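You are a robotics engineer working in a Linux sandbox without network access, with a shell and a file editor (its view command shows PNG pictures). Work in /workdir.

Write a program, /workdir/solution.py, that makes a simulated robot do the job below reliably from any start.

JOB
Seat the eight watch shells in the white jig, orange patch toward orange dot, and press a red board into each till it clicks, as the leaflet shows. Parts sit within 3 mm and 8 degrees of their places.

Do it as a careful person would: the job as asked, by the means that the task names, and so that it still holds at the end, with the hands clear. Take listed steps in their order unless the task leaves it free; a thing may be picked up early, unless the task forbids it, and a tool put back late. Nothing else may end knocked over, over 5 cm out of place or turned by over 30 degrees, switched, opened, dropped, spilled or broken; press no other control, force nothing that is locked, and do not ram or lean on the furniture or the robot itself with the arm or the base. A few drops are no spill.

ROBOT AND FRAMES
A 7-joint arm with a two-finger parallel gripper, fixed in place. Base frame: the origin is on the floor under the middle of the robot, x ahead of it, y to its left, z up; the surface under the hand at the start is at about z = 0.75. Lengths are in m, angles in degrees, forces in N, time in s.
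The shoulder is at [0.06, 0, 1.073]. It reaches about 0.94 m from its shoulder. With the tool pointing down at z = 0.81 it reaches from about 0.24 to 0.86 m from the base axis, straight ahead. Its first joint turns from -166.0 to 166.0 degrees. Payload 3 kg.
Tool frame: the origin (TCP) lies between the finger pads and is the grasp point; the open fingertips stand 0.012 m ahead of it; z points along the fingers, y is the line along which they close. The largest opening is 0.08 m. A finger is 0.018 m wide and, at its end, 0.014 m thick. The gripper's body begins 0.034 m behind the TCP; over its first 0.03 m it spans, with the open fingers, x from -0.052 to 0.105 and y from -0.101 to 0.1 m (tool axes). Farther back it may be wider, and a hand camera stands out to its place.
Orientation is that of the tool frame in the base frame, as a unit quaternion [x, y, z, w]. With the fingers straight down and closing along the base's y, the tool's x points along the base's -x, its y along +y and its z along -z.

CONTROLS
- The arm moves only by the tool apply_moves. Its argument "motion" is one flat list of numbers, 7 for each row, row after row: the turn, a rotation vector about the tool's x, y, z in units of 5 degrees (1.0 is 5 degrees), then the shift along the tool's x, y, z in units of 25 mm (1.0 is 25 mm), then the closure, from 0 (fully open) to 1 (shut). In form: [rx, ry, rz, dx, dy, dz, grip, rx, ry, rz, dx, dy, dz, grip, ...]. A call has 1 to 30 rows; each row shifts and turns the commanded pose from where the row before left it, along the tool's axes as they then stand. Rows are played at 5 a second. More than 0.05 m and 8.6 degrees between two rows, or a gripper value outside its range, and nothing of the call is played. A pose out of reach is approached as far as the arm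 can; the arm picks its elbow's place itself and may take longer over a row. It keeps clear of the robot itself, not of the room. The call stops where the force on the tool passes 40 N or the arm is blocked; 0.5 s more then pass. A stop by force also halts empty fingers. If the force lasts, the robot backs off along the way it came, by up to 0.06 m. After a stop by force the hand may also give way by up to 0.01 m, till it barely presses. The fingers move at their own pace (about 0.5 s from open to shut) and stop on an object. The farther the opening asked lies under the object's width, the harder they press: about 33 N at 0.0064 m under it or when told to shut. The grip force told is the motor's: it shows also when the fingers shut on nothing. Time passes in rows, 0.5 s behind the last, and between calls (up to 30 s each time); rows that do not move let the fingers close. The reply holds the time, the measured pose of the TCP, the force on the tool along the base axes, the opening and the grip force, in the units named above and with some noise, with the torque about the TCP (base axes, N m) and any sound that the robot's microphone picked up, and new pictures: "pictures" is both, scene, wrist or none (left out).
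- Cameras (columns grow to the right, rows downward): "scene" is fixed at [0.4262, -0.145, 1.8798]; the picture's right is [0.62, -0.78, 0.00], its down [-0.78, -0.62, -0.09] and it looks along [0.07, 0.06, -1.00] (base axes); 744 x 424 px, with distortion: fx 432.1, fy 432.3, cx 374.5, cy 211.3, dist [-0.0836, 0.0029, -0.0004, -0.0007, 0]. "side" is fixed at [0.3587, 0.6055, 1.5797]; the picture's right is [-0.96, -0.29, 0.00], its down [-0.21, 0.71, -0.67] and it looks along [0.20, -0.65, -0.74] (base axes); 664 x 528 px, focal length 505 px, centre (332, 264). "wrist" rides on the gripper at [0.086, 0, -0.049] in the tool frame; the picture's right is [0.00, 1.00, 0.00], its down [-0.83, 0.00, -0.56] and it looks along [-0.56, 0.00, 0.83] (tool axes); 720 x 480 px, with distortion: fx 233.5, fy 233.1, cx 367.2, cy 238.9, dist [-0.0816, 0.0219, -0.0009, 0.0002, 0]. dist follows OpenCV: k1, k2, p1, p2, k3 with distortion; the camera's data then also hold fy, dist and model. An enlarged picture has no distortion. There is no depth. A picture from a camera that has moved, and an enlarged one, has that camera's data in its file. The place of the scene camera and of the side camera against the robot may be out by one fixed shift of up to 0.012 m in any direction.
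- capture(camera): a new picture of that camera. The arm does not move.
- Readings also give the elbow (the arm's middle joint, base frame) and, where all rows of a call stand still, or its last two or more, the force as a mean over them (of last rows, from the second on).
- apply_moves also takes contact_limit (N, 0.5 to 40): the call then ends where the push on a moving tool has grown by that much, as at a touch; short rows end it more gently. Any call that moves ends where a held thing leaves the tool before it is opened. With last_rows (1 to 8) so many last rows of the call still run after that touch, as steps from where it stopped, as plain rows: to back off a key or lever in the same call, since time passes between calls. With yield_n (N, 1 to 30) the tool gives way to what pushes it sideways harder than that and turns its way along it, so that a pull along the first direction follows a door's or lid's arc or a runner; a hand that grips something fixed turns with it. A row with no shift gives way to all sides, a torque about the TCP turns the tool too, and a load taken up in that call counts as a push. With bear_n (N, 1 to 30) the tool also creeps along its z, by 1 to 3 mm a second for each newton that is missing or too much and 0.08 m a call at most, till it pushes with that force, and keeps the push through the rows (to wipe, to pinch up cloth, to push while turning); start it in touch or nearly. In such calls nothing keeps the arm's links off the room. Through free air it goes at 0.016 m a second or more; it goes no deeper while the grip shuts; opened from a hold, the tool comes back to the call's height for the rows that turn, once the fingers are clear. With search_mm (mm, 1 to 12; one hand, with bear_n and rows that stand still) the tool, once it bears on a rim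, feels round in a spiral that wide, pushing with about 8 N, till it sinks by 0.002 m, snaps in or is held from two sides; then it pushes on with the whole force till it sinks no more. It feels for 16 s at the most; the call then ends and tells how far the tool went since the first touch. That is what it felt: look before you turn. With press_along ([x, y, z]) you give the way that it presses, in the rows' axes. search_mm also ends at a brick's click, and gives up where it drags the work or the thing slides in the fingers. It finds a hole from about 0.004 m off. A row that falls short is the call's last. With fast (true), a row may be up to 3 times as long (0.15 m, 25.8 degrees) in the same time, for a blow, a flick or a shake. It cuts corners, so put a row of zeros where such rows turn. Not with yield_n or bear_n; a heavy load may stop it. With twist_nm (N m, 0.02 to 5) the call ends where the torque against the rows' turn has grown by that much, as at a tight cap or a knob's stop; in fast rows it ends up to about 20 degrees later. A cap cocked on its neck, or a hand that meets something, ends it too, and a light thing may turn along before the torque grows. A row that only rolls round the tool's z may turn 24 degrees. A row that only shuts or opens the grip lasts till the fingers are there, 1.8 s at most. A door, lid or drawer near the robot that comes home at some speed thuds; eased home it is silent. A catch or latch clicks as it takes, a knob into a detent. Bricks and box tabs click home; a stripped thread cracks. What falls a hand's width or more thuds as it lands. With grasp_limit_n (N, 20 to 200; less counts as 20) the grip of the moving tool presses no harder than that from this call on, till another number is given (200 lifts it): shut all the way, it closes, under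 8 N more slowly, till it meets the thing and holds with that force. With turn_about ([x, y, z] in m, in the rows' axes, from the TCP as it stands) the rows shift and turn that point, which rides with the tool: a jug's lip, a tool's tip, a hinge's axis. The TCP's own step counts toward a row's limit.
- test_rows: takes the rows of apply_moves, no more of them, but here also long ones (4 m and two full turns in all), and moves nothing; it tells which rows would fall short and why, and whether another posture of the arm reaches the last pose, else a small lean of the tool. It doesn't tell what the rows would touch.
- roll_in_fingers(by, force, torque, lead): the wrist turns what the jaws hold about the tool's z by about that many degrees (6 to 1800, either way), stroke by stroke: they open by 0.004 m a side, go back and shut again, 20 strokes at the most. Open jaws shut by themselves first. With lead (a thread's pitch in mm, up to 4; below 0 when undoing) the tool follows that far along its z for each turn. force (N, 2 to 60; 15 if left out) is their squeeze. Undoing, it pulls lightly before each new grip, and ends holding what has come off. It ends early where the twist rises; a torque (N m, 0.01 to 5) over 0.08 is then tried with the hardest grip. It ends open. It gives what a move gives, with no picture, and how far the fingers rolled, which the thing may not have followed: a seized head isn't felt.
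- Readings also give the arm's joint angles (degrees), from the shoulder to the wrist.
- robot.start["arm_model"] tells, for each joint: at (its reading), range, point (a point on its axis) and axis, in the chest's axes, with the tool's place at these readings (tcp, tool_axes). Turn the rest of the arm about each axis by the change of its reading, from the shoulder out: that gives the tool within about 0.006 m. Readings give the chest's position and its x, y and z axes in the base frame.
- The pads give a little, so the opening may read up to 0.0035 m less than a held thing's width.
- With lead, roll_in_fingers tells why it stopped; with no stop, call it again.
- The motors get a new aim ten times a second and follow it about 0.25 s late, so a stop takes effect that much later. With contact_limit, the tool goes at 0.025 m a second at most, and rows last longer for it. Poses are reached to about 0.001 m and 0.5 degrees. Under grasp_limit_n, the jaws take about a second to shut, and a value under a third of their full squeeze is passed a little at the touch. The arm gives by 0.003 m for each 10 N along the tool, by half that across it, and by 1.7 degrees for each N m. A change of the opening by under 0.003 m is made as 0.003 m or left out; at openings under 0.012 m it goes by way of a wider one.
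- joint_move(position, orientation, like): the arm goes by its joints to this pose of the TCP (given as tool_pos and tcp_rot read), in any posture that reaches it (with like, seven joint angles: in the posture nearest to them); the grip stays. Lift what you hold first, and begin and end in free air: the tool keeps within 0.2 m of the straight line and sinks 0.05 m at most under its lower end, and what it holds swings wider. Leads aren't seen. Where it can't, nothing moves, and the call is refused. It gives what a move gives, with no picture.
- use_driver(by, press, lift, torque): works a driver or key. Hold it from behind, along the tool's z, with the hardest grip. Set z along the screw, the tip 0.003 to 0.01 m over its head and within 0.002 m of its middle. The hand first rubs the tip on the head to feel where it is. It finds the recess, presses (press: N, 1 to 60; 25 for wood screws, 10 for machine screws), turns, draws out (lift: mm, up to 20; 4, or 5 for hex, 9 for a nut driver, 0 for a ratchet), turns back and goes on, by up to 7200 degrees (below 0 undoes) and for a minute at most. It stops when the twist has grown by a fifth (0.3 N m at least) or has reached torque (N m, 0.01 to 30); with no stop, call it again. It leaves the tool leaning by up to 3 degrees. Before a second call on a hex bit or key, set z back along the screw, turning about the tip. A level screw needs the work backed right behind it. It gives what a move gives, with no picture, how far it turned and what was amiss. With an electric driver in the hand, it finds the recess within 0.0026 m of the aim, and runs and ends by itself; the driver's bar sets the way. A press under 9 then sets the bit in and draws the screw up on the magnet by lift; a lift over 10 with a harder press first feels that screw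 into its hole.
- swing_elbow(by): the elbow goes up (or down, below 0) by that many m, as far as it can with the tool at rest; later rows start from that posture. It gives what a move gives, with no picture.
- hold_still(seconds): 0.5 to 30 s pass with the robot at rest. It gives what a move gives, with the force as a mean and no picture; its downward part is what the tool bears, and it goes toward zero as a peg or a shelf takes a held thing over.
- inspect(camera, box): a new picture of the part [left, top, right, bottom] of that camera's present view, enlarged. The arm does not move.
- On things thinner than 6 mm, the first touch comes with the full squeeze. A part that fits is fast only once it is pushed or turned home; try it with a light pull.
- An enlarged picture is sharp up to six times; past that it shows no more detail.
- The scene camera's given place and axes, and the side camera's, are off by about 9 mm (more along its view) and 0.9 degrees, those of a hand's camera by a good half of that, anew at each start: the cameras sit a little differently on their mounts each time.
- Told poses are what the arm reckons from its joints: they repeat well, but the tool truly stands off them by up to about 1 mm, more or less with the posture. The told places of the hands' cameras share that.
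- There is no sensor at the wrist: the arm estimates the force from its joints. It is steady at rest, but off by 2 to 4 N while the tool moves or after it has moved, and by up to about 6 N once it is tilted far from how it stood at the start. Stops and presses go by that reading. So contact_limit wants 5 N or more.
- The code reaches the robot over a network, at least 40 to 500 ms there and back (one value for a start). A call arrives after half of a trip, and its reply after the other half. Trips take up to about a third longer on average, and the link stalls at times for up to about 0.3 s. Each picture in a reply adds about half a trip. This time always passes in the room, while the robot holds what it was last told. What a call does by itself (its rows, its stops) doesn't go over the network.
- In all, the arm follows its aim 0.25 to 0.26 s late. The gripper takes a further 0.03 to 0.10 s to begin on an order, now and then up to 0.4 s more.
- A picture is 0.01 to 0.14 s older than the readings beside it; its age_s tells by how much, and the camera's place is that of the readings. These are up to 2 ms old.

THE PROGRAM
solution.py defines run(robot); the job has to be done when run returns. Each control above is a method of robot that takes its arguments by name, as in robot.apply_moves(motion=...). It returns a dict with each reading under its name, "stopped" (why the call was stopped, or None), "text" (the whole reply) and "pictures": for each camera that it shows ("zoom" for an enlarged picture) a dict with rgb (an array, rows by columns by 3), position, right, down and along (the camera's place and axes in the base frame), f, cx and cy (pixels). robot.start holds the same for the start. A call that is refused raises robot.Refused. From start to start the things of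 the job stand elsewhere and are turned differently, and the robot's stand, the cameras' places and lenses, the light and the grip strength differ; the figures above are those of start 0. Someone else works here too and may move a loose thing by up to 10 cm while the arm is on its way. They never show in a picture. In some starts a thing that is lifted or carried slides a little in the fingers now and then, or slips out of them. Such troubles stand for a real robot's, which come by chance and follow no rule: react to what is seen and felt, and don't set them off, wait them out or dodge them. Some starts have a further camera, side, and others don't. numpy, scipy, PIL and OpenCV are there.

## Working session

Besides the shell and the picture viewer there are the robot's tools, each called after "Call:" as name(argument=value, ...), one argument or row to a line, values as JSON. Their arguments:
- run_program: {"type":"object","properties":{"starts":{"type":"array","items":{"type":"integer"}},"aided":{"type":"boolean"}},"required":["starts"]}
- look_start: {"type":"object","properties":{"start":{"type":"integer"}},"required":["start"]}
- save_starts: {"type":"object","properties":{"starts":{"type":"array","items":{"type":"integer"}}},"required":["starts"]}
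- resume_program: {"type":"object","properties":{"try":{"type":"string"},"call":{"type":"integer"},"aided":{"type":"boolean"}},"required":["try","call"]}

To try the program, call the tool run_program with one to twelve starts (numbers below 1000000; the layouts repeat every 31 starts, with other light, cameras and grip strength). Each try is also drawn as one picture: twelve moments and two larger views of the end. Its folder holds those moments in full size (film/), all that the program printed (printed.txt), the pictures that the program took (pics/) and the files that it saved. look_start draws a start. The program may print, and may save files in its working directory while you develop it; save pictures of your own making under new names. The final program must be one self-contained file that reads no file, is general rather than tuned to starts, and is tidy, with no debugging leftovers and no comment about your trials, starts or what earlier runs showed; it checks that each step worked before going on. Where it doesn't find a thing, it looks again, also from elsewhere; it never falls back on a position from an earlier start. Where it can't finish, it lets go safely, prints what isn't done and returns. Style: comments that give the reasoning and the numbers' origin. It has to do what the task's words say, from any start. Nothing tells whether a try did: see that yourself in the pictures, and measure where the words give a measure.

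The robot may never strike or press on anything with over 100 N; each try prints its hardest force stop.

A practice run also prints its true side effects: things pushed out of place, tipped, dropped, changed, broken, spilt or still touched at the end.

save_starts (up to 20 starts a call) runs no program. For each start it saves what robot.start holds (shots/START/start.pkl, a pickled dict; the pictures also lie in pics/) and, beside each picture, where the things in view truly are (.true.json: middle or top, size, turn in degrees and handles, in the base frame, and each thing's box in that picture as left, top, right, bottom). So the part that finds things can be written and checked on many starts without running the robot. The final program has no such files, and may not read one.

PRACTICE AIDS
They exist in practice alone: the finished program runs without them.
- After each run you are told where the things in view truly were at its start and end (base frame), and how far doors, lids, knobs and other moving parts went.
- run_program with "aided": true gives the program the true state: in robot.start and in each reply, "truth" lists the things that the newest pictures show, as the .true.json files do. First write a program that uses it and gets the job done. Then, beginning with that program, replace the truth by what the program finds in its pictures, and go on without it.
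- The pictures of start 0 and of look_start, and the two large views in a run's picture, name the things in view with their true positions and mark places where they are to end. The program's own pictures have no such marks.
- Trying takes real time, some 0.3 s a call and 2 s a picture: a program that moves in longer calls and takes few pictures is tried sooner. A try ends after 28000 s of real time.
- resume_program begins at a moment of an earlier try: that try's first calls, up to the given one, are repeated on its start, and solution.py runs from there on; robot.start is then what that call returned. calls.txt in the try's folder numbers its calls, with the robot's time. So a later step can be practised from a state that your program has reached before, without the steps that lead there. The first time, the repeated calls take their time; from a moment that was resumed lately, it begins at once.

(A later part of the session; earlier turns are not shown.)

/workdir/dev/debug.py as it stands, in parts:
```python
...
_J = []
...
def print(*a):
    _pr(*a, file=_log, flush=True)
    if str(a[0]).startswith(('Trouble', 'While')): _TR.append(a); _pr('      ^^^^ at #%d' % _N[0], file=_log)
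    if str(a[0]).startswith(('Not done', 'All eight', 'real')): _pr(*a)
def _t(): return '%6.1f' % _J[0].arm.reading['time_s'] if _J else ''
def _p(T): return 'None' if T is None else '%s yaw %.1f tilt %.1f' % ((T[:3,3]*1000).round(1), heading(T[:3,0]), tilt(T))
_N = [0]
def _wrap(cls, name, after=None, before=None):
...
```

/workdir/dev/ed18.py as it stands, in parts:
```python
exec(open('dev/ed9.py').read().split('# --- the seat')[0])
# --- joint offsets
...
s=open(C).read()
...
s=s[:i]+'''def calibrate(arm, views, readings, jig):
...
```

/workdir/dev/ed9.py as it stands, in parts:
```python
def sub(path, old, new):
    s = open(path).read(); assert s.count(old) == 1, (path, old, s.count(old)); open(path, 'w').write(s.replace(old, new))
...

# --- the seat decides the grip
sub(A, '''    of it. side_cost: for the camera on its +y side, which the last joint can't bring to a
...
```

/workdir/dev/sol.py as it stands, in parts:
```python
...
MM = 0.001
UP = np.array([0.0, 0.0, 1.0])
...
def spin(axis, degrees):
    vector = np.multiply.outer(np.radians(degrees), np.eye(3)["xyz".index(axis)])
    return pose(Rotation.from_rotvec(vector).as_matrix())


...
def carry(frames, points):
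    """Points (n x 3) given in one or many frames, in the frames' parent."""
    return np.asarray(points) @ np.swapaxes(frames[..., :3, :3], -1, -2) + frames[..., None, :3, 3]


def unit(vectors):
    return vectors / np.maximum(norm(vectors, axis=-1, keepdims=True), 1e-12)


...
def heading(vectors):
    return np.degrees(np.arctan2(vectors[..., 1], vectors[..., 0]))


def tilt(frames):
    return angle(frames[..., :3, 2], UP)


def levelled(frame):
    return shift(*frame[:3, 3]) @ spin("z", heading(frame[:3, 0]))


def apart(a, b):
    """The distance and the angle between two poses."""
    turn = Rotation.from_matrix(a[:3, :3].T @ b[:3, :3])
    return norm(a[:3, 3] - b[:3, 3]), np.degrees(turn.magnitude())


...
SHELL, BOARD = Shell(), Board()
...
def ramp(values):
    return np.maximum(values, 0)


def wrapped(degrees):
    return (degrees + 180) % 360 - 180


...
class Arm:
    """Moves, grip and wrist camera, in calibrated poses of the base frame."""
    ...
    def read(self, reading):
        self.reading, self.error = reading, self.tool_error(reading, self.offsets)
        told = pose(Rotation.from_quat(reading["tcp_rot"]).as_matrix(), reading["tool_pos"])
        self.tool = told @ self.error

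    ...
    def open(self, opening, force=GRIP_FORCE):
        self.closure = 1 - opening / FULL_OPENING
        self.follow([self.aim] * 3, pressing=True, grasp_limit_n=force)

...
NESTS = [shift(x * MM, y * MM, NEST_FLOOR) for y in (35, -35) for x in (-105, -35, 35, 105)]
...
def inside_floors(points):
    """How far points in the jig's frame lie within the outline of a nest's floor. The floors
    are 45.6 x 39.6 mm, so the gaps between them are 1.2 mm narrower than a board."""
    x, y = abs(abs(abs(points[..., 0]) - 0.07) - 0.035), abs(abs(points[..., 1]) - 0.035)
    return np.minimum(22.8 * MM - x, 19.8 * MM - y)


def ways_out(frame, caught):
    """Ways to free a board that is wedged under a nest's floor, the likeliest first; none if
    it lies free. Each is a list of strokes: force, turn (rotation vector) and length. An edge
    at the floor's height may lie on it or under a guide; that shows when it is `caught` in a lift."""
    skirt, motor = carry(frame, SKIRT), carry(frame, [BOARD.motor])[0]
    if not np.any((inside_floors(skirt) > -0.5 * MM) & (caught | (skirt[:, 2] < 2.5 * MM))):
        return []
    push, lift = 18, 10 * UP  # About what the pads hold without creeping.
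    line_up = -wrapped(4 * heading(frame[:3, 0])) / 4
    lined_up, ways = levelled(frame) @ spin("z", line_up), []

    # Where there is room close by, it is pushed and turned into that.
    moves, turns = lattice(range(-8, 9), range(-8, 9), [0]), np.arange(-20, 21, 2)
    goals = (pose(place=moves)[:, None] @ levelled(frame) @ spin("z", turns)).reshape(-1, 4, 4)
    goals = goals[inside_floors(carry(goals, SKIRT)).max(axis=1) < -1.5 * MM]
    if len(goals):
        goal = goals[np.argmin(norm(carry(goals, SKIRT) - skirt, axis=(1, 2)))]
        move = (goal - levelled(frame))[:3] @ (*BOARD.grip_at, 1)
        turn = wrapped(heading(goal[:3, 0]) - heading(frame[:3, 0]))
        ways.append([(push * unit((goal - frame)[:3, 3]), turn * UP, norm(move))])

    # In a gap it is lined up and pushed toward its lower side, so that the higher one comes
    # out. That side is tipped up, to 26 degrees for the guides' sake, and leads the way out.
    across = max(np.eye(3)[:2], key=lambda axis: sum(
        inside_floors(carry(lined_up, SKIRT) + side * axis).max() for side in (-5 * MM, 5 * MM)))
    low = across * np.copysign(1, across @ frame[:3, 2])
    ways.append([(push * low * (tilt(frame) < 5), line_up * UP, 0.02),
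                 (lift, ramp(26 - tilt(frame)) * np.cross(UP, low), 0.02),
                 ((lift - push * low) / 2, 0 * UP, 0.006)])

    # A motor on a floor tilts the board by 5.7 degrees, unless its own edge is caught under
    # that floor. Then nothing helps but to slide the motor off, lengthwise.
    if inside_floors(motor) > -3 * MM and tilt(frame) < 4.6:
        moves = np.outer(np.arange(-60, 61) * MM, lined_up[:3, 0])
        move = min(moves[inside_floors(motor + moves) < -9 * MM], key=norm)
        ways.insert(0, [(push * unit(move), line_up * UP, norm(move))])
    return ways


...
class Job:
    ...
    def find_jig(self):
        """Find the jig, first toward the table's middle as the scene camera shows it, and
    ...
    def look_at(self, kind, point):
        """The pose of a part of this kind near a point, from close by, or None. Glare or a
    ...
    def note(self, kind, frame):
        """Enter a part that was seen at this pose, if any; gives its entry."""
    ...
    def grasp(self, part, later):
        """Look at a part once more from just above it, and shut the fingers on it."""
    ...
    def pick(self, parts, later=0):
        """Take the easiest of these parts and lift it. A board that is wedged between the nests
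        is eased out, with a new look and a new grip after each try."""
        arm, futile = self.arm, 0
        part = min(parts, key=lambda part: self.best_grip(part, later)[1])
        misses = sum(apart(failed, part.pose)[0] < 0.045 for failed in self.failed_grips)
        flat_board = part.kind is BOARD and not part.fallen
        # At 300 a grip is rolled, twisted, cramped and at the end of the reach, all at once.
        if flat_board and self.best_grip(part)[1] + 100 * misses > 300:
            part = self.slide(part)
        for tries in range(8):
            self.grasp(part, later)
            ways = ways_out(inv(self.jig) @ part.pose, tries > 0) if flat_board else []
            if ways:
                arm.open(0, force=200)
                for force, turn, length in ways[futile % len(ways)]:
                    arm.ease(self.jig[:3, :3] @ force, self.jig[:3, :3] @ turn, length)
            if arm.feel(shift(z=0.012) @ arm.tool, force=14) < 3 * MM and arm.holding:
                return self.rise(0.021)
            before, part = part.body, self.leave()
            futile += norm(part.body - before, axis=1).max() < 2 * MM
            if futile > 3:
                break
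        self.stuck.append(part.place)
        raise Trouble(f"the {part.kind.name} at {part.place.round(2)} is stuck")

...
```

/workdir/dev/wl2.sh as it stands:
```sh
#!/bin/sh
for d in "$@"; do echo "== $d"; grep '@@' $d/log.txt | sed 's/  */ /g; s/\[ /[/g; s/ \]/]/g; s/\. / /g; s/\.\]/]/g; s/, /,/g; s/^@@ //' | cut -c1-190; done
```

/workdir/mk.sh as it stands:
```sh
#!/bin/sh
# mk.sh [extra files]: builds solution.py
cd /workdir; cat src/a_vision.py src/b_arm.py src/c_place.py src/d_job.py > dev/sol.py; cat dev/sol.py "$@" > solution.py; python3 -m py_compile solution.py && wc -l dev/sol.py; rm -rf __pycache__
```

```bash
cd /workdir; for s in 12 43 74 105; do dev/wl2.sh runs/065_start$s | awk 'NR==1 || (NR>16 && NR%2==0) || /regrip|left|Troub|NOT|FREE|WEDG|ease/' | cut -c1-170; done
```

```text
== runs/065_start12
170 #110 (0,-32,0)(0,0,2.1) [68.9 -37.7 -0.7] yaw -93.4 n [2.9 0.5] motor [46.9 -41.4 3.5] under 2.5 0.2 F [-1 -31 -0] M [-0.18 -0.25 0.32] w 2.7 h [-3 10] 
184 #120 (0,-32,0)(0,0,2.0) [68.8 -41.4 -0.8] yaw -93.6 n [2.8 0.8] motor [46.7 -44.9 3.4] under 2.5 0.1 F [-0 -30 -1] M [-0.19 -0.18 0.44] w 2.7 h [-3 10] 
199 #130 (0,-32,0)(0,0,-6) [68.7 -45.5 -0.2] yaw -100.9 n [3.5 -0.3] motor [46.3 -46.3 4.2] under 3.2 1.1 F [1 -29 -1] M [-0.21 0.04 -0.06] w 2.7 h [-3 10] 
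213 #140 (0,-32,0)(0,0,-6) [68.7 -48.6 -0.2] yaw -108.8 n [3.3 -1.7] motor [46.5 -46.3 4.1] under 3.3 2.1 F [1 -29 0] M [-0.32 -0.18 -0.1] w 2.7 h [-3 10] 
227 #150 (0,-32,0)(0,0,-6) [68.6 -51.3 -0.4] yaw -114.5 n [3.1 -1.7] motor [46.7 -46.8 3.9] under 3.1 2.4 F [2 -30 -1] M [-0.3 -0.02 -0.13] w 2.9 h [-3 11] 
242 #160 (0,0,0)(0,0,0) [68.2 -53 -0.5] yaw -117.6 n [3 -1.6] motor [46.6 -47.3 3.8] under 2.9 2.3 F [1 -7 -3] M [-0.15 -0.25 0.12] w 2.6 h [-3 11] 
269 #174 regrip [67.9 -53.4 0.3] yaw -117.9 n [3.1 -0.9] motor [46.3 -47.6 4.5] under 3.2 2.0 F [1 2 1] M [0.03 0.01 0.08] w 2.7 h [-2 8] 
275 #179 (-20,-25,0)(0,0,-6) [67.6 -53.6 -0.2] yaw -121.4 n [3 -1.6] motor [46.4 -46.5 4.1] under 3.3 1.9 F [-13 -19 2] M [-0.05 0.19 -0.23] w 2.9 h [-3 9] 
289 #189 (-20,-25,0)(0,0,-6) [66.3 -55.7 -0] yaw -131.2 n [2.9 -2.1] motor [46.6 -45.1 4.3] under 3.9 0.9 F [-17 -27 1] M [-0.05 0.34 -0.12] w 2.7 h [-3 8] 
303 #199 (-20,-25,0)(0,0,-6) [65.5 -56.9 -0.3] yaw -140.0 n [2.4 -2.8] motor [47.7 -43.4 4.1] under 4.2 0.6 F [-18 -27 1] M [0.03 0.42 -0.14] w 2.7 h [-3 9] 
316 #209 (-20,-25,0)(0,0,-6) [64.6 -58.7 0] yaw -148.7 n [1.4 -3.2] motor [49 -42.7 4.4] under 4.2 -0.9 F [-18 -26 2] M [0.04 0.4 -0.24] w 2.7 h [-3 9] 
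330 #219 (-20,-25,0)(0,0,-6) [63.3 -59.9 -0.1] yaw -158.8 n [-0.7 -4] motor [50.6 -41.5 4.1] under 4.3 -2.9 F [-19 -28 1] M [-0.08 0.35 -0.2] w 2.7 h [-3 9] 
344 #229 (-20,-25,0)(0,0,-6) [62 -61.1 -0.1] yaw -167.3 n [-1.1 -4.1] motor [52.2 -41 4.1] under 4.6 -4.5 F [-20 -27 0] M [0.11 0.2 -0.21] w 2.7 h [-4 9] 
357 #239 (25,0,0)(0,0,-6.0) [61.6 -61.7 -0.5] yaw -174.4 n [-1.4 -4] motor [54.4 -40.5 3.8] under 5.0 -5.0 F [1 -13 -3] M [0.06 -0.05 -0.29] w 2.7 h [-6 9] 
371 #249 (25,0,0)(0,0,-3.8) [64.5 -62.5 0.1] yaw -179.2 n [-1.9 -3.8] motor [59 -40.9 4.3] under 4.8 -2.0 F [23 -3 1] M [0.33 0 -0.12] w 2.7 h [-5 9] 
385 #259 (25,0,0)(0,0,1.6) [70.6 -64.1 0.1] yaw -177.9 n [0.6 1.7] motor [64.8 -42.2 2.5] under 2.9 3.5 F [22 3 0] M [-0.01 -0.1 -0.11] w 2.6 h [-5 8] 
399 #269 (0,-18,0)(0,0,0) [77.3 -65.2 -0.1] yaw -174.2 n [0.9 1.1] motor [70.2 -43.8 2.6] under -2.6 3.9 F [1 -13 2] M [0.15 0.03 -0.37] w 2.7 h [-5 8] 
413 #279 (0,-18,0)(0,0,0) [79.8 -76.2 0.3] yaw -168.4 n [-0.6 -0.6] motor [70.5 -55.7 3.4] under -10.7 -5.8 F [-1 -2 -5] M [0.09 0.05 -0.05] w 2.7 h [-6 8] 
FREE
== runs/065_start43
171 #106 (0,-32,0)(0,0,1.9) [68.8 -38.3 -0.8] yaw -93.4 n [2.7 0.2] motor [46.8 -42 3.3] under 2.5 0.1 F [1 -32 -0] M [-0.17 -0.17 0.22] w 2.9 h [-3 11] 
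186 #116 (0,-32,0)(0,0,1.8) [68.9 -42.5 -0.4] yaw -93.2 n [2.8 0.7] motor [46.8 -46.2 3.8] under 2.3 0.1 F [0 -29 -0] M [-0.25 -0.08 0.31] w 2.9 h [-3 11] 
200 #126 (0,-32,0)(0,0,-6) [68.9 -45.8 -0.5] yaw -101.6 n [3.4 -0.3] motor [46.6 -46.3 3.9] under 3.0 1.4 F [2 -30 -1] M [-0.34 -0.07 -0.03] w 2.9 h [-2 11] 
214 #136 (0,-32,0)(0,0,-6) [68.9 -48.9 -0.3] yaw -109.5 n [3.4 -1.7] motor [46.8 -46.4 4.1] under 3.1 2.3 F [2 -33 -0] M [-0.41 0.15 0.01] w 2.9 h [-3 12] 
229 #146 (0,-32,0)(0,0,-6) [68.5 -51.7 -0.4] yaw -115.7 n [3.1 -1.8] motor [46.7 -46.8 4] under 3.2 2.4 F [0 -33 3] M [-0.31 0.01 -0.26] w 2.9 h [-2 12] 
243 #156 (0,0,0)(0,0,0) [68.1 -53.1 -0.2] yaw -119.0 n [3 -1.4] motor [46.6 -46.9 4.1] under 3.1 2.3 F [1 -7 -1] M [-0.07 -0.23 0.06] w 2.6 h [-2 12] 
272 #171 regrip [68.6 -53.6 -0.2] yaw -119.3 n [3.3 -1.5] motor [47.2 -47.3 4.2] under 2.6 2.8 F [2 3 -1] M [0.15 -0.11 -0.02] w 2.6 h [-2 9] 
279 #176 (-20,-25,0)(0,0,-6) [68.1 -54.5 -0] yaw -123.7 n [3 -1.8] motor [47.2 -46.5 4.3] under 2.8 2.6 F [-11 -21 0] M [0.35 0.19 -0.25] w 2.9 h [-2 8] 
293 #186 (-20,-25,0)(0,0,-6) [66.6 -56.1 -0.4] yaw -134.7 n [2.6 -2.7] motor [47.6 -44.4 4.1] under 3.7 1.3 F [-20 -27 0] M [0.01 0.18 -0.19] w 2.9 h [-3 9] 
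308 #196 (-20,-25,0)(0,0,-6) [66 -57.8 -0.4] yaw -143.8 n [2.2 -3.2] motor [49.1 -43.2 4.1] under 3.7 0.4 F [-19 -28 1] M [-0.09 0.16 -0.43] w 2.9 h [-2 10] 
322 #206 (-20,-25,0)(0,0,-6) [64.5 -59.8 -0.1] yaw -154.6 n [-0.4 -4] motor [50.5 -42.3 4.1] under 3.8 -1.8 F [-17 -27 -1] M [0.11 0.13 -0.19] w 2.9 h [-3 10] 
337 #216 (25,0,0)(0,0,-6.0) [65.3 -60.8 0.1] yaw -162.2 n [-1.3 -4] motor [53.7 -41.7 4.2] under 3.7 -1.9 F [21 -2 -2] M [0.24 -0.07 -0.36] w 2.9 h [-3 10] 
351 #226 (25,0,0)(0,0,-6.0) [67.5 -62 0.2] yaw -172.0 n [-2.9 -4] motor [59.3 -41.1 4.3] under 3.7 0.0 F [26 -0 -1] M [0.14 -0.2 -0.06] w 2.6 h [-3 9] 
365 #236 (25,0,0)(0,0,-4.0) [69.1 -64.2 -1.1] yaw 178.9 n [0.3 0.5] motor [64.5 -42 1.7] under 3.7 2.6 F [22 -1 -2] M [0.28 -0.31 -0.2] w 2.9 h [-4 9] 
380 #246 (0,-18,0)(0,0,0) [75.4 -66.2 0.1] yaw -174.5 n [0.8 1.2] motor [68.4 -44.8 2.7] under -0.8 2.8 F [0 -13 1] M [0.06 -0.06 -0.39] w 2.9 h [-4 9] 
394 #256 (0,-18,0)(0,0,0) [76.7 -81.9 0.4] yaw -170.3 n [1.1 0.7] motor [68.1 -61 3.3] under -15.4 -11.9 F [-1 -2 -3] M [0.05 -0.29 0.05] w 2.6 h [-4 9] 
FREE
== runs/065_start74
176 #110 (0,-32,0)(0,0,1.9) [69.1 -37.7 -0.7] yaw -93.3 n [2.9 0.6] motor [47.1 -41.4 3.5] under 2.3 0.4 F [-1 -29 -1] M [-0.2 0.17 0.18] w 2.8 h [-4 10] 
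190 #120 (0,-32,0)(0,0,2.3) [69.2 -41.4 -0.7] yaw -93.3 n [2.9 0.7] motor [47.1 -45.1 3.5] under 2.0 0.4 F [1 -30 -1] M [0.12 0.17 -0.02] w 2.8 h [-4 10] 
204 #130 (0,-32,0)(0,0,-6) [69.1 -45.5 -0.3] yaw -100.7 n [3.4 0.3] motor [46.8 -46.3 4.1] under 2.7 1.4 F [2 -32 1] M [-0.12 0.06 -0.33] w 2.5 h [-3 11] 
219 #140 (0,-32,0)(0,0,-6) [69 -48.7 -0.1] yaw -108.5 n [3.4 -1.3] motor [46.8 -46.5 4.3] under 3.0 2.3 F [1 -31 0] M [-0.11 0.09 -0.37] w 2.8 h [-4 11] 
233 #150 (0,-32,0)(0,0,-6) [68.5 -51.3 0.2] yaw -114.4 n [3.4 -1.5] motor [46.6 -46.9 4.6] under 3.2 2.3 F [1 -31 -1] M [0.05 0.26 -0.42] w 2.8 h [-3 11] 
247 #160 (0,-32,0)(0,0,-6) [68.3 -53.6 0] yaw -120.1 n [3.4 -1.7] motor [47 -47 4.5] under 2.9 2.6 F [0 -31 -2] M [-0.14 0.15 -0.27] w 2.5 h [-3 14] 
261 #170 (0,-32,0)(0,0,-6) [67.8 -55.5 0] yaw -125.2 n [3.3 -2.1] motor [47.2 -47 4.6] under 2.8 2.1 F [2 -32 1] M [-0.27 -0.01 -0.51] w 2.5 h [-1 15] 
275 #180 (0,-32,0)(0,0,-6) [67.5 -56.8 -0.2] yaw -128.8 n [3.2 -2.3] motor [47.4 -47.1 4.3] under 2.7 1.9 F [0 -32 1] M [-0.14 -0.01 -0.28] w 2.5 h [-0 16] 
290 #190 (0,-32,0)(0,0,-6) [67.3 -57.9 -0.3] yaw -130.9 n [2.9 -2.2] motor [47.6 -47.4 4.1] under 2.1 1.6 F [-1 -31 1] M [-0.26 -0.07 -0.26] w 2.5 h [-0 17] 
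324 #209 regrip [66.7 -57.2 -0.2] yaw -131.7 n [2.7 -1.9] motor [47.1 -46.4 4.1] under 3.0 1.1 F [0 1 0] M [0.11 -0.13 0.09] w 2.5 h [-3 9] 
338 #219 (0,-32,0)(0,0,-6) [66.1 -56.9 -0] yaw -136.2 n [2.4 -2.5] motor [47.5 -44.6 4.3] under 3.6 0.9 F [-0 -33 -1] M [0.01 -0.07 -0.35] w 2.8 h [-6 9] 
352 #229 (0,-32,0)(0,0,-6) [66.1 -57.3 -0.4] yaw -137.5 n [2.3 -2.6] motor [47.7 -44.6 3.9] under 3.4 1.0 F [-2 -27 -1] M [-0.07 -0.22 -0.03] w 2.5 h [-13 9] 
Trouble the board slipped out of the fingers
== runs/065_start105
156 #108 (0,-32,0)(0,0,3.0) [68.9 -34.6 -0.2] yaw -94.0 n [2.6 0.7] motor [46.7 -38 3.8] under 2.7 0.2 F [-0 -30 0] M [-0.01 -0.07 0.09] w 3.0 h [-3 10] 
168 #118 (0,-32,0)(0,0,3.1) [69 -37.5 -0.6] yaw -93.9 n [2.9 0.4] motor [46.9 -41 3.6] under 2.6 0.3 F [-1 -31 -0] M [-0.04 -0.08 0.07] w 3.0 h [-3 10] 
181 #128 (0,-32,0)(0,0,3.0) [69 -40.5 -0.4] yaw -94.0 n [2.8 0.5] motor [46.9 -43.9 3.7] under 2.4 0.4 F [-1 -31 0] M [-0.05 -0.14 0.09] w 3.0 h [-3 10] 
194 #138 (-10,-30,0)(0,0,-6) [68.5 -44.5 -0.2] yaw -97.3 n [2.7 1.1] motor [46.2 -46.6 3.9] under 3.0 0.3 F [-8 -27 0] M [-0.24 0.07 -0.3] w 3.0 h [-2 10] 
207 #148 (-10,-30,0)(0,0,-6) [68.8 -47.7 -0.3] yaw -108.3 n [3.2 -1.4] motor [46.5 -45.6 4.1] under 3.6 2.0 F [-6 -30 0] M [-0.1 0.13 -0.03] w 3.0 h [-3 10] 
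220 #158 (-10,-30,0)(0,0,-6) [69 -49.6 -0] yaw -115.4 n [3.1 -1.8] motor [47.2 -44.8 4.3] under 3.5 2.9 F [-10 -30 0] M [-0.09 -0.05 -0.39] w 3.0 h [-3 10] 
233 #168 (-10,-30,0)(0,0,-6) [69.6 -50.6 -0.2] yaw -120.6 n [3 -2.3] motor [48.3 -43.9 4.2] under 3.2 3.9 F [-9 -31 -0] M [-0.2 0.03 -0.27] w 3.0 h [-3 10] 
246 #178 (-10,-30,0)(0,0,-6) [69.7 -51.5 -0.3] yaw -126.0 n [2.6 -2.6] motor [49.1 -42.8 4.1] under 3.4 4.3 F [-9 -31 -0] M [-0.04 -0.03 -0.39] w 3.0 h [-3 11] 
259 #188 (-10,-30,0)(0,0,-6) [69.9 -52.1 -0.1] yaw -130.6 n [2.9 -2.7] motor [50.1 -41.8 4.4] under 3.5 4.4 F [-10 -31 0] M [-0.15 0.11 -0.26] w 3.3 h [-3 10] 
273 #198 (-10,-30,0)(0,0,-6) [70 -52.1 -0.5] yaw -132.1 n [2.5 -3.2] motor [50.5 -41.2 3.9] under 3.6 4.6 F [-11 -31 -0] M [-0.15 0.01 -0.43] w 3.7 h [-3 11] 
286 #208 (-10,-30,0)(0,0,-6) [69.9 -51.9 -0.5] yaw -132.2 n [2.4 -3.2] motor [50.4 -41.1 3.9] under 3.7 4.5 F [-11 -32 2] M [-0.15 0.08 -0.37] w 3.7 h [-3 11] 
300 #218 (-10,-30,0)(0,0,-6) [70.2 -51.9 -0.6] yaw -132.5 n [2.3 -3.1] motor [50.7 -41 3.8] under 3.8 4.7 F [-10 -30 -0] M [-0.22 0.2 -0.34] w 3.7 h [-3 12] 
313 #228 (-10,-30,0)(0,0,-6) [69.9 -51.3 -0.6] yaw -133.1 n [2.2 -3.8] motor [50.6 -40.2 3.9] under 4.2 4.6 F [-10 -30 0] M [-0.25 0.07 -0.3] w 3.3 h [-3 13] 
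NOT MET
left [70.3 -49.7 -0.4] yaw -132.3 tilt 4.2
```

```bash
cd /workdir && for d in runs/04[6-9]_start* runs/05[0-9]_start*; do s=${d##*start}; if grep -q WEDGED $d/log.txt 2>/dev/null; then echo "L$((s%31)) $d"; fi; done | sort -V | awk '{a[$1]=$2} END{for(k in a) print k, a[k]}' | sort -V | while read l d; do echo "== $l $d"; grep -E 'WEDGED|ease' $d/log.txt | sed 's/  */ /g; s/\[ /[/g; s/ \]/]/g; s/\.0//g; s/, /,/g; s/^@@ //' | cut -c1-150 | head -14; done
```

```text
== L2 runs/059_start436
147.7 WEDGED [70.6 19.9 0.] yaw -113.2 tilt 3.2 n [2.7 -1.7] [[([-0,-18,0],[0,0,23],18)],[([18,0,0],[0,0,23],20),([0,0,10],[0,23,0],20),([-9,0,5],[0,0
237.7 ease [-0. -18. 0.] [0. 0. 23.] calls 54 went [8. -19.4 0.8] turn 23 w 2.6 grip 37.1
264.5 WEDGED [68.9 3.2 -0.6] yaw -91.1 tilt 1.1 n [-1. 0.5] [[([6,-17,0],[-0,-0,-10],5)],[([-18,-0,-0],[0,0,1],20),([0,0,10],[0,-25,0],20),([9,0,5],[0
292.6 ease [6. -17. 0.] [0. 0. -10.] calls 16 went [-1.4 -5. 2.4] turn 10 w 2.6 grip 37.3
== L3 runs/059_start1026
129.9 WEDGED [69.1 61.9 0.5] yaw -170.1 tilt 4.4 n [2.5 -3.5] [[([9,15,0],[0,0,10],4)],[([18,0,0],[-0,-0,-10],20),([0,0,10],[0,22,0],20),([-9,0,5],[0,
151.6 ease [9. 15. 0.] [0. 0. 10.] calls 13 went [7.6 9.3 3.] turn 3 w 2.6 grip 31.3
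== L6 runs/059_start1029
216.1 WEDGED [144.8 33. 0.1] yaw -29.9 tilt 0.7 n [-0.7 0.] [[([18,0,0],[0,0,6],6)],[([-18,-0,-0],[0,0,30],20),([0,0,10],[0,-25,0],20),([9,0,5],[0,0,0
227.8 ease [18. -0. 0.] [0. 0. 6.] calls 7 went [12.1 2.3 0.6] turn 6 w 2.5 grip 28.7
== L8 runs/059_start1000
147.9 WEDGED [66.7 -31. 0.2] yaw 86.1 tilt 5.4 n [-5.3 0.3] [[([-0,-0,-0],[0,0,4],20),([0,0,10],[0,-21,0],20),([9,0,5],[0,0,0],6)]]
167.7 ease [0. 0. 0.] [0. 0. 4.] calls 12 went [-0.1 0.6 0.1] turn 4 w 2.7 grip 26.9
194.2 ease [0. 0. 10.] [-0. -21. 0.] calls 17 went [-5.4 4.9 19.6] turn 21 w 2.7 grip 26.6
201.5 ease [9. 0. 5.] [0. 0. 0.] calls 5 went [8.4 1.1 3.3] turn 0 w 2.7 grip 27.2
231.3 WEDGED [140.4 25.1 -0.5] yaw 96.7 tilt 1.3 n [-1.2 0.3] [[([18,0,0],[-0,-0,-6],5)],[([-18,-0,-0],[-0,-0,-7],20),([0,0,10],[0,-25,0],20),([9,0,5]
239.7 ease [18. 0. 0.] [0. 0. -6.] calls 5 went [9.9 0.6 1.3] turn 6 w 2.7 grip 27.5
== L17 runs/059_start420
159.4 WEDGED [54.1 -67.9 -0.2] yaw -46.7 tilt 1.3 n [0.4 1.2] [[([0,-18,0],[0,0,0],6)],[([18,0,0],[-0,-0,-43],20),([0,0,10],[0,25,0],20),([-9,0,5],[0,
173.9 ease [0. -18. 0.] [0. 0. 0.] calls 8 went [0.7 -8.2 -0.3] turn 0 w 2.5 grip 37.8
== L21 runs/059_start1013
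136 WEDGED [-66. -8.8 -0.3] yaw -33.1 tilt 2.3 n [-2.1 0.9] [[([-14,12,0],[0,0,0],8)],[([-18,-0,-0],[0,0,33],20),([0,0,10],[0,-24,0],20),([9,0,5],[0,0
176.1 ease [-14. 12. 0.] [0. 0. 0.] calls 24 went [7.2 12.6 -3.5] turn 1 w 2.9 grip 30.9
194.5 WEDGED [-58.7 0.3 0.9] yaw -31.8 tilt 5.2 n [-4.1 -3.2] [[([-17,5,0],[-0,-0,-10],10)],[([-0,-0,-0],[0,0,32],20),([0,0,10],[21,0,0],20),([0,9,5],
224.9 ease [-17. 5. 0.] [0. 0. -10.] calls 18 went [-4.9 0.9 1.2] turn 9 w 2.9 grip 31.2
243.1 WEDGED [-61. 5. 3.4] yaw -38.3 tilt 0.8 n [-0.7 -0.4] [[([-17,-7,0],[0,0,0],5)],[([-18,-0,-0],[0,0,38],20),([0,0,10],[0,-25,0],20),([9,0,5],[0,0
262.1 ease [-17. -7. 0.] [0. 0. 0.] calls 11 went [-0.7 -0. 0.2] turn 1 w 2.6 grip 31.4
280.1 WEDGED [-61.5 5. 3.1] yaw -37.8 tilt 0.8 n [-0.7 -0.5] [[([-17,-7,0],[0,0,0],5)],[([-18,-0,-0],[0,0,38],20),([0,0,10],[0,-25,0],20),([9,0,5],[0,
344.7 ease [-18. -0. 0.] [0. 0. 38.] calls 39 went [-17.4 12.2 1.] turn 40 w 2.6 grip 30.9
363.6 ease [0. 0. 10.] [-0. -25. 0.] calls 12 went [-0.5 -0.1 19.7] turn 17 w 2.6 grip 31.1
369.5 ease [9. 0. 5.] [0. 0. 0.] calls 4 went [6.7 -0.8 1.] turn 2 w 2.6 grip 31.1
== L23 runs/059_start426
181 WEDGED [82.8 -72. -0.2] yaw -46 tilt 0.4 n [0.3 0.2] [[([0,-18,0],[0,0,0],2)],[([18,0,0],[-0,-0,-44],20),([0,0,10],[0,26,0],20),([-9,0,5],[0,0,0],
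186.3 ease [0. -18. 0.] [0. 0. 0.] calls 3 went [0.7 -2.3 0.] turn 0 w 2.7 grip 28.2
== L26 runs/059_start429
196.4 WEDGED [-0.5 -6.8 -0.1] yaw -93.7 tilt 1.6 n [-1.4 -0.6] [[([3,18,0],[-0,-0,-14],9)],[([-18,-0,-0],[0,0,4],20),([0,0,10],[0,-24,0],20),([9,0,5],
239.6 ease [3. 18. 0.] [0. 0. -14.] calls 25 went [-1.5 10.1 4.6] turn 14 w 2.7 grip 30.9
== L27 runs/059_start430
151.3 WEDGED [14.3 60.3 -0.8] yaw 179.9 tilt 0.6 n [0.1 -0.6] [[([-13,13,0],[0,0,16],7)],[([18,0,0],[0,0,0],20),([0,0,10],[0,25,0],20),([-9,0,5],[0,0,
176.1 ease [-13. 13. 0.] [0. 0. 16.] calls 14 went [-11.5 5.5 2.6] turn 16 w 2.5 grip 41
```

```bash
cd /workdir && cat > dev/ed20.py <<'E'
exec(open('dev/ed9.py').read().split('# --- the seat')[0])
sub(C, '''    """Ways to free a board that is wedged under a nest's floor, the likeliest first; none if
    it lies free. Each is a list of strokes: force, turn (rotation vector) and length. An edge
    at the floor's height may lie on it or under a guide; that shows when it is `caught` in a lift."""''',
'''    """Ways to free a board that is wedged under a nest's floor, by name, the likeliest first; none
    if it lies free. Each is a list of strokes: force, turn (rotation vector) and length. An edge
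    at the floor's height may lie on it or under a guide; that shows when it is `caught` in a lift."""''')
sub(C, '''        return []
    push, lift = 18, 10 * UP  # About what the pads hold without creeping.
    line_up = -wrapped(4 * heading(frame[:3, 0])) / 4
    lined_up, ways = levelled(frame) @ spin("z", line_up), []
''', '''        return {}
    push, lift = 18, 10 * UP  # About what the pads hold without creeping.
    line_up = -wrapped(4 * heading(frame[:3, 0])) / 4
    lined_up, ways = levelled(frame) @ spin("z", line_up), {}

    # A motor on a floor tilts the board by 5.7 degrees, unless its own edge is caught under
    # that floor. Then nothing helps but to slide the motor off, lengthwise.
    if inside_floors(motor) > -3 * MM and tilt(frame) < 5:
        ahead = lined_up[:3, 0]
        moves = np.outer(np.arange(-60, 61) * MM, ahead)
        move = min(moves[inside_floors(motor + moves) < -9 * MM], key=norm)
        ways["lengthwise"] = ways["round"] = [(push * unit(move), line_up * UP, norm(move))]
        # On a floor's short side the guides may bar that, 13 mm from its middle. The board is then
        # drawn up to one and swung round it to the long side, which takes a firmer push.
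        to_guide = 13 * MM + min((nest[:3, 3] - motor for nest in NESTS), key=norm) @ ahead
        if abs(ahead[1]) > abs(ahead[0]):
            ways["round"] = [(32 * ahead, line_up * UP, to_guide) if to_guide > 4 * MM
                             else (32 * frame[:3, 0], -35 * UP, 0.019)]
''')
sub(C, '''        ways.append([(push * unit((goal - frame)[:3, 3]), turn * UP, norm(move))])''',
       '''        ways["into room"] = [(push * unit((goal - frame)[:3, 3]), turn * UP, norm(move))]''')
sub(C, '''    ways.append([(push * low * (tilt(frame) < 5), line_up * UP, 0.02),
                 (lift, ramp(26 - tilt(frame)) * np.cross(UP, low), 0.02),
                 ((lift - push * low) / 2, 0 * UP, 0.006)])

    # A motor on a floor tilts the board by 5.7 degrees, unless its own edge is caught under
    # that floor. Then nothing helps but to slide the motor off, lengthwise.
    if inside_floors(motor) > -3 * MM and tilt(frame) < 4.6:
        moves = np.outer(np.arange(-60, 61) * MM, lined_up[:3, 0])
        move = min(moves[inside_floors(motor + moves) < -9 * MM], key=norm)
        ways.insert(0, [(push * unit(move), line_up * UP, norm(move))])
''', '''    ways["tipped"] = [(push * low * (tilt(frame) < 5), line_up * UP, 0.02),
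                      (lift, ramp(26 - tilt(frame)) * np.cross(UP, low), 0.02),
                      ((lift - push * low) / 2, 0 * UP, 0.006)]
''')
sub(D, "        arm, futile = self.arm, 0\n", "        arm, futile = self.arm, []  # The ways out that haven't moved it.\n")
sub(D, '''        for tries in range(8):
            self.grasp(part, later)
            ways = ways_out(inv(self.jig) @ part.pose, tries > 0) if flat_board else []
            if ways:
                arm.open(0, force=200)
                for force, turn, length in ways[futile % len(ways)]:''',
'''        for tries in range(14):
            self.grasp(part, later)
            ways = ways_out(inv(self.jig) @ part.pose, tries > 0) if flat_board else {}
            way = min(ways, key=futile.count, default=None)
            if way:
                arm.open(0, force=200)
                for force, turn, length in ways[way]:''')
sub(D, '''            futile += norm(part.body - before, axis=1).max() < 2 * MM
            if futile > 3:
                break''', '''            if norm(part.body - before, axis=1).max() < 2 * MM:
                futile.append(way)
            if len(futile) > 4:
                break''')
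E
python3 dev/ed20.py
cat > dev/t6.py <<'E'
_wo = ways_out
def ways_out(L, c):
    r = _wo(L, c)
    if r: print('@@', _t(), '#%d' % _N[0], 'WEDGED', _p(L), 'n', (L[:2,2]*57).round(1), 'motor', (carry(L, [BOARD.motor])[0]*1000).round(1), list(r))
    return r
_ea = Arm.ease
def _ease(s, f, t, l):
    a, n = s.tool, _N[0]; _ea(s, f, t, l); R = _J[0].jig[:3, :3]
    print('@@', _t(), 'ease', (f @ R).round(), (t @ R).round(), round(l * 1000), 'calls', _N[0] - n, 'went', ((s.tool - a)[:3, 3] @ R / MM).round(1), 'turn %.0f' % apart(a, s.tool)[1], 'w %.1f' % (s.opening / MM), 'grip', s.reading['gripper_force'])
Arm.ease = _ease
_wrap(Job, 'slide', lambda r, s, b: '@@ SLID %s -> %s' % (_p(b.pose), _p(r.pose)))
E
cat > dev/t17.py <<'E'


# ---- practice: the wedged board only
def _run(robot):
    job = Job(robot); job.find_jig()
    part = job.note(BOARD, job.look_at(BOARD, carry(job.jig, [(0.069, -0.015, 0.001)])[0]))
    try:
        job.pick([part]); print('@@ FREE')
    except Trouble as t:
        print('@@ Trouble', t)
E
./mk.sh dev/debug.py dev/t6.py dev/t17.py
```

```text
1745 dev/sol.py
```

Call:
run_program(
  starts=[12,43,74,105],
)

```text
start 12: the program ran to its end; ended at 678 s after 411 calls; force stops 0; side effects: kit board is still touched; picture: runs/066_start12/film.png
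truly, at the start (base frame, m): bare watch shell middle [0.454, 0.31, 0.759], turned -86.0 degrees; bare watch shell middle [0.449, 0.236, 0.759], turned -93.0 degrees; bare watch shell middle [0.51, 0.306, 0.759], turned 76.0 degrees; bare watch shell middle [0.505, 0.232, 0.759], turned -96.0 degrees; bare watch shell middle [0.566, 0.303, 0.759], turned -104.0 degrees; bare watch shell middle [0.561, 0.229, 0.759], turned 90.0 degrees; bare watch shell middle [0.622, 0.299, 0.759], turned -95.0 degrees; bare watch shell middle [0.617, 0.226, 0.759], turned -84.0 degrees; red watch board middle [0.482, -0.362, 0.761], turned -91.0 degrees; red watch board middle [0.586, -0.11, 0.773], turned -169.0 degrees; red watch board middle [0.45, -0.058, 0.761], turned -41.0 degrees; red watch board middle [0.739, -0.496, 0.761], turned 3.0 degrees; red watch board middle [0.639, -0.499, 0.762], turned -23.0 degrees; red watch board middle [0.854, -0.324, 0.761], turned -171.0 degrees; red watch board middle [0.828, -0.389, 0.761], turned 75.0 degrees; red watch board middle [0.696, -0.337, 0.773], turned 123.0 degrees
truly, at the end (base frame, m): bare watch shell middle [0.454, 0.31, 0.759], turned -86.0 degrees; bare watch shell middle [0.449, 0.236, 0.759], turned -93.0 degrees; bare watch shell middle [0.51, 0.306, 0.759], turned 76.0 degrees; bare watch shell middle [0.505, 0.232, 0.759], turned -96.0 degrees; bare watch shell middle [0.566, 0.303, 0.759], turned -104.0 degrees; bare watch shell middle [0.561, 0.229, 0.759], turned 90.0 degrees; bare watch shell middle [0.622, 0.299, 0.759], turned -95.0 degrees; bare watch shell middle [0.617, 0.226, 0.759], turned -84.0 degrees; red watch board middle [0.482, -0.362, 0.761], turned -91.0 degrees; red watch board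 middle [0.544, -0.116, 0.806], turned 87.0 degrees; red watch board middle [0.45, -0.058, 0.761], turned -41.0 degrees; red watch board middle [0.739, -0.496, 0.761], turned 3.0 degrees; red watch board middle [0.639, -0.499, 0.762], turned -23.0 degrees; red watch board middle [0.854, -0.324, 0.761], turned -171.0 degrees; red watch board middle [0.828, -0.389, 0.761], turned 75.0 degrees; red watch board middle [0.696, -0.337, 0.773], turned 123.0 degrees
real 457 cpu 7 troubles 0

start 43: the program ran to its end; ended at 701 s after 410 calls; force stops 0; side effects: kit board is still touched; picture: runs/066_start43/film.png
truly, at the start (base frame, m): bare watch shell middle [0.454, 0.31, 0.759], turned -86.0 degrees; bare watch shell middle [0.449, 0.236, 0.759], turned -93.0 degrees; bare watch shell middle [0.51, 0.306, 0.759], turned 76.0 degrees; bare watch shell middle [0.505, 0.232, 0.759], turned -96.0 degrees; bare watch shell middle [0.566, 0.303, 0.759], turned -104.0 degrees; bare watch shell middle [0.561, 0.229, 0.759], turned 90.0 degrees; bare watch shell middle [0.622, 0.299, 0.759], turned -95.0 degrees; bare watch shell middle [0.617, 0.226, 0.759], turned -84.0 degrees; red watch board middle [0.482, -0.362, 0.761], turned -91.0 degrees; red watch board middle [0.586, -0.11, 0.773], turned -169.0 degrees; red watch board middle [0.45, -0.058, 0.761], turned -41.0 degrees; red watch board middle [0.739, -0.496, 0.761], turned 3.0 degrees; red watch board middle [0.639, -0.499, 0.762], turned -23.0 degrees; red watch board middle [0.854, -0.324, 0.761], turned -171.0 degrees; red watch board middle [0.828, -0.389, 0.761], turned 75.0 degrees; red watch board middle [0.696, -0.337, 0.773], turned 123.0 degrees
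truly, at the end (base frame, m): bare watch shell middle [0.454, 0.31, 0.759], turned -86.0 degrees; bare watch shell middle [0.449, 0.236, 0.759], turned -93.0 degrees; bare watch shell middle [0.51, 0.306, 0.759], turned 76.0 degrees; bare watch shell middle [0.505, 0.232, 0.759], turned -96.0 degrees; bare watch shell middle [0.566, 0.303, 0.759], turned -104.0 degrees; bare watch shell middle [0.561, 0.229, 0.759], turned 90.0 degrees; bare watch shell middle [0.622, 0.299, 0.759], turned -95.0 degrees; bare watch shell middle [0.617, 0.226, 0.759], turned -84.0 degrees; red watch board middle [0.482, -0.362, 0.761], turned -91.0 degrees; red watch board middle [0.539, -0.119, 0.805], turned 90.0 degrees; red watch board middle [0.45, -0.058, 0.761], turned -41.0 degrees; red watch board middle [0.739, -0.496, 0.761], turned 3.0 degrees; red watch board middle [0.639, -0.499, 0.762], turned -23.0 degrees; red watch board middle [0.854, -0.324, 0.761], turned -171.0 degrees; red watch board middle [0.828, -0.389, 0.761], turned 75.0 degrees; red watch board middle [0.696, -0.337, 0.773], turned 123.0 degrees
real 471 cpu 6 troubles 0

start 74: the program ran to its end; ended at 710 s after 422 calls; force stops 0; side effects: kit board is still touched; picture: runs/066_start74/film.png
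truly, at the start (base frame, m): bare watch shell middle [0.454, 0.31, 0.759], turned -86.0 degrees; bare watch shell middle [0.449, 0.236, 0.759], turned -93.0 degrees; bare watch shell middle [0.51, 0.306, 0.759], turned 76.0 degrees; bare watch shell middle [0.505, 0.232, 0.759], turned -96.0 degrees; bare watch shell middle [0.566, 0.303, 0.759], turned -104.0 degrees; bare watch shell middle [0.561, 0.229, 0.759], turned 90.0 degrees; bare watch shell middle [0.622, 0.299, 0.759], turned -95.0 degrees; bare watch shell middle [0.617, 0.226, 0.759], turned -84.0 degrees; red watch board middle [0.482, -0.362, 0.761], turned -91.0 degrees; red watch board middle [0.586, -0.11, 0.773], turned -169.0 degrees; red watch board middle [0.45, -0.058, 0.761], turned -41.0 degrees; red watch board middle [0.739, -0.496, 0.761], turned 3.0 degrees; red watch board middle [0.639, -0.499, 0.762], turned -23.0 degrees; red watch board middle [0.854, -0.324, 0.761], turned -171.0 degrees; red watch board middle [0.828, -0.389, 0.761], turned 75.0 degrees; red watch board middle [0.696, -0.337, 0.773], turned 123.0 degrees
truly, at the end (base frame, m): bare watch shell middle [0.454, 0.31, 0.759], turned -86.0 degrees; bare watch shell middle [0.449, 0.236, 0.759], turned -93.0 degrees; bare watch shell middle [0.51, 0.306, 0.759], turned 76.0 degrees; bare watch shell middle [0.505, 0.232, 0.759], turned -96.0 degrees; bare watch shell middle [0.566, 0.303, 0.759], turned -104.0 degrees; bare watch shell middle [0.561, 0.229, 0.759], turned 90.0 degrees; bare watch shell middle [0.622, 0.299, 0.759], turned -95.0 degrees; bare watch shell middle [0.617, 0.226, 0.759], turned -84.0 degrees; red watch board middle [0.482, -0.362, 0.761], turned -91.0 degrees; red watch board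 middle [0.542, -0.118, 0.807], turned 87.0 degrees; red watch board middle [0.45, -0.058, 0.761], turned -41.0 degrees; red watch board middle [0.739, -0.496, 0.761], turned 3.0 degrees; red watch board middle [0.639, -0.499, 0.762], turned -23.0 degrees; red watch board middle [0.854, -0.324, 0.761], turned -171.0 degrees; red watch board middle [0.828, -0.389, 0.761], turned 75.0 degrees; red watch board middle [0.696, -0.337, 0.773], turned 123.0 degrees
real 475 cpu 6 troubles 0

start 105: the program ran to its end; ended at 664 s after 427 calls; force stops 0; side effects: kit board is still touched; picture: runs/066_start105/film.png
truly, at the start (base frame, m): bare watch shell middle [0.454, 0.31, 0.759], turned -86.0 degrees; bare watch shell middle [0.449, 0.236, 0.759], turned -93.0 degrees; bare watch shell middle [0.51, 0.306, 0.759], turned 76.0 degrees; bare watch shell middle [0.505, 0.232, 0.759], turned -96.0 degrees; bare watch shell middle [0.566, 0.303, 0.759], turned -104.0 degrees; bare watch shell middle [0.561, 0.229, 0.759], turned 90.0 degrees; bare watch shell middle [0.622, 0.299, 0.759], turned -95.0 degrees; bare watch shell middle [0.617, 0.226, 0.759], turned -84.0 degrees; red watch board middle [0.482, -0.362, 0.761], turned -91.0 degrees; red watch board middle [0.586, -0.11, 0.773], turned -169.0 degrees; red watch board middle [0.45, -0.058, 0.761], turned -41.0 degrees; red watch board middle [0.739, -0.496, 0.761], turned 3.0 degrees; red watch board middle [0.639, -0.499, 0.762], turned -23.0 degrees; red watch board middle [0.854, -0.324, 0.761], turned -171.0 degrees; red watch board middle [0.828, -0.389, 0.761], turned 75.0 degrees; red watch board middle [0.696, -0.337, 0.773], turned 123.0 degrees
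truly, at the end (base frame, m): bare watch shell middle [0.454, 0.31, 0.759], turned -86.0 degrees; bare watch shell middle [0.449, 0.236, 0.759], turned -93.0 degrees; bare watch shell middle [0.51, 0.306, 0.759], turned 76.0 degrees; bare watch shell middle [0.505, 0.232, 0.759], turned -96.0 degrees; bare watch shell middle [0.566, 0.303, 0.759], turned -104.0 degrees; bare watch shell middle [0.561, 0.229, 0.759], turned 90.0 degrees; bare watch shell middle [0.622, 0.299, 0.759], turned -95.0 degrees; bare watch shell middle [0.617, 0.226, 0.759], turned -84.0 degrees; red watch board middle [0.482, -0.362, 0.761], turned -91.0 degrees; red watch board middle [0.546, -0.116, 0.808], turned 90.0 degrees; red watch board middle [0.45, -0.058, 0.761], turned -41.0 degrees; red watch board middle [0.739, -0.496, 0.761], turned 3.0 degrees; red watch board middle [0.639, -0.499, 0.762], turned -23.0 degrees; red watch board middle [0.854, -0.324, 0.761], turned -171.0 degrees; red watch board middle [0.828, -0.389, 0.761], turned 75.0 degrees; red watch board middle [0.696, -0.337, 0.773], turned 123.0 degrees
real 443 cpu 5 troubles 0
```

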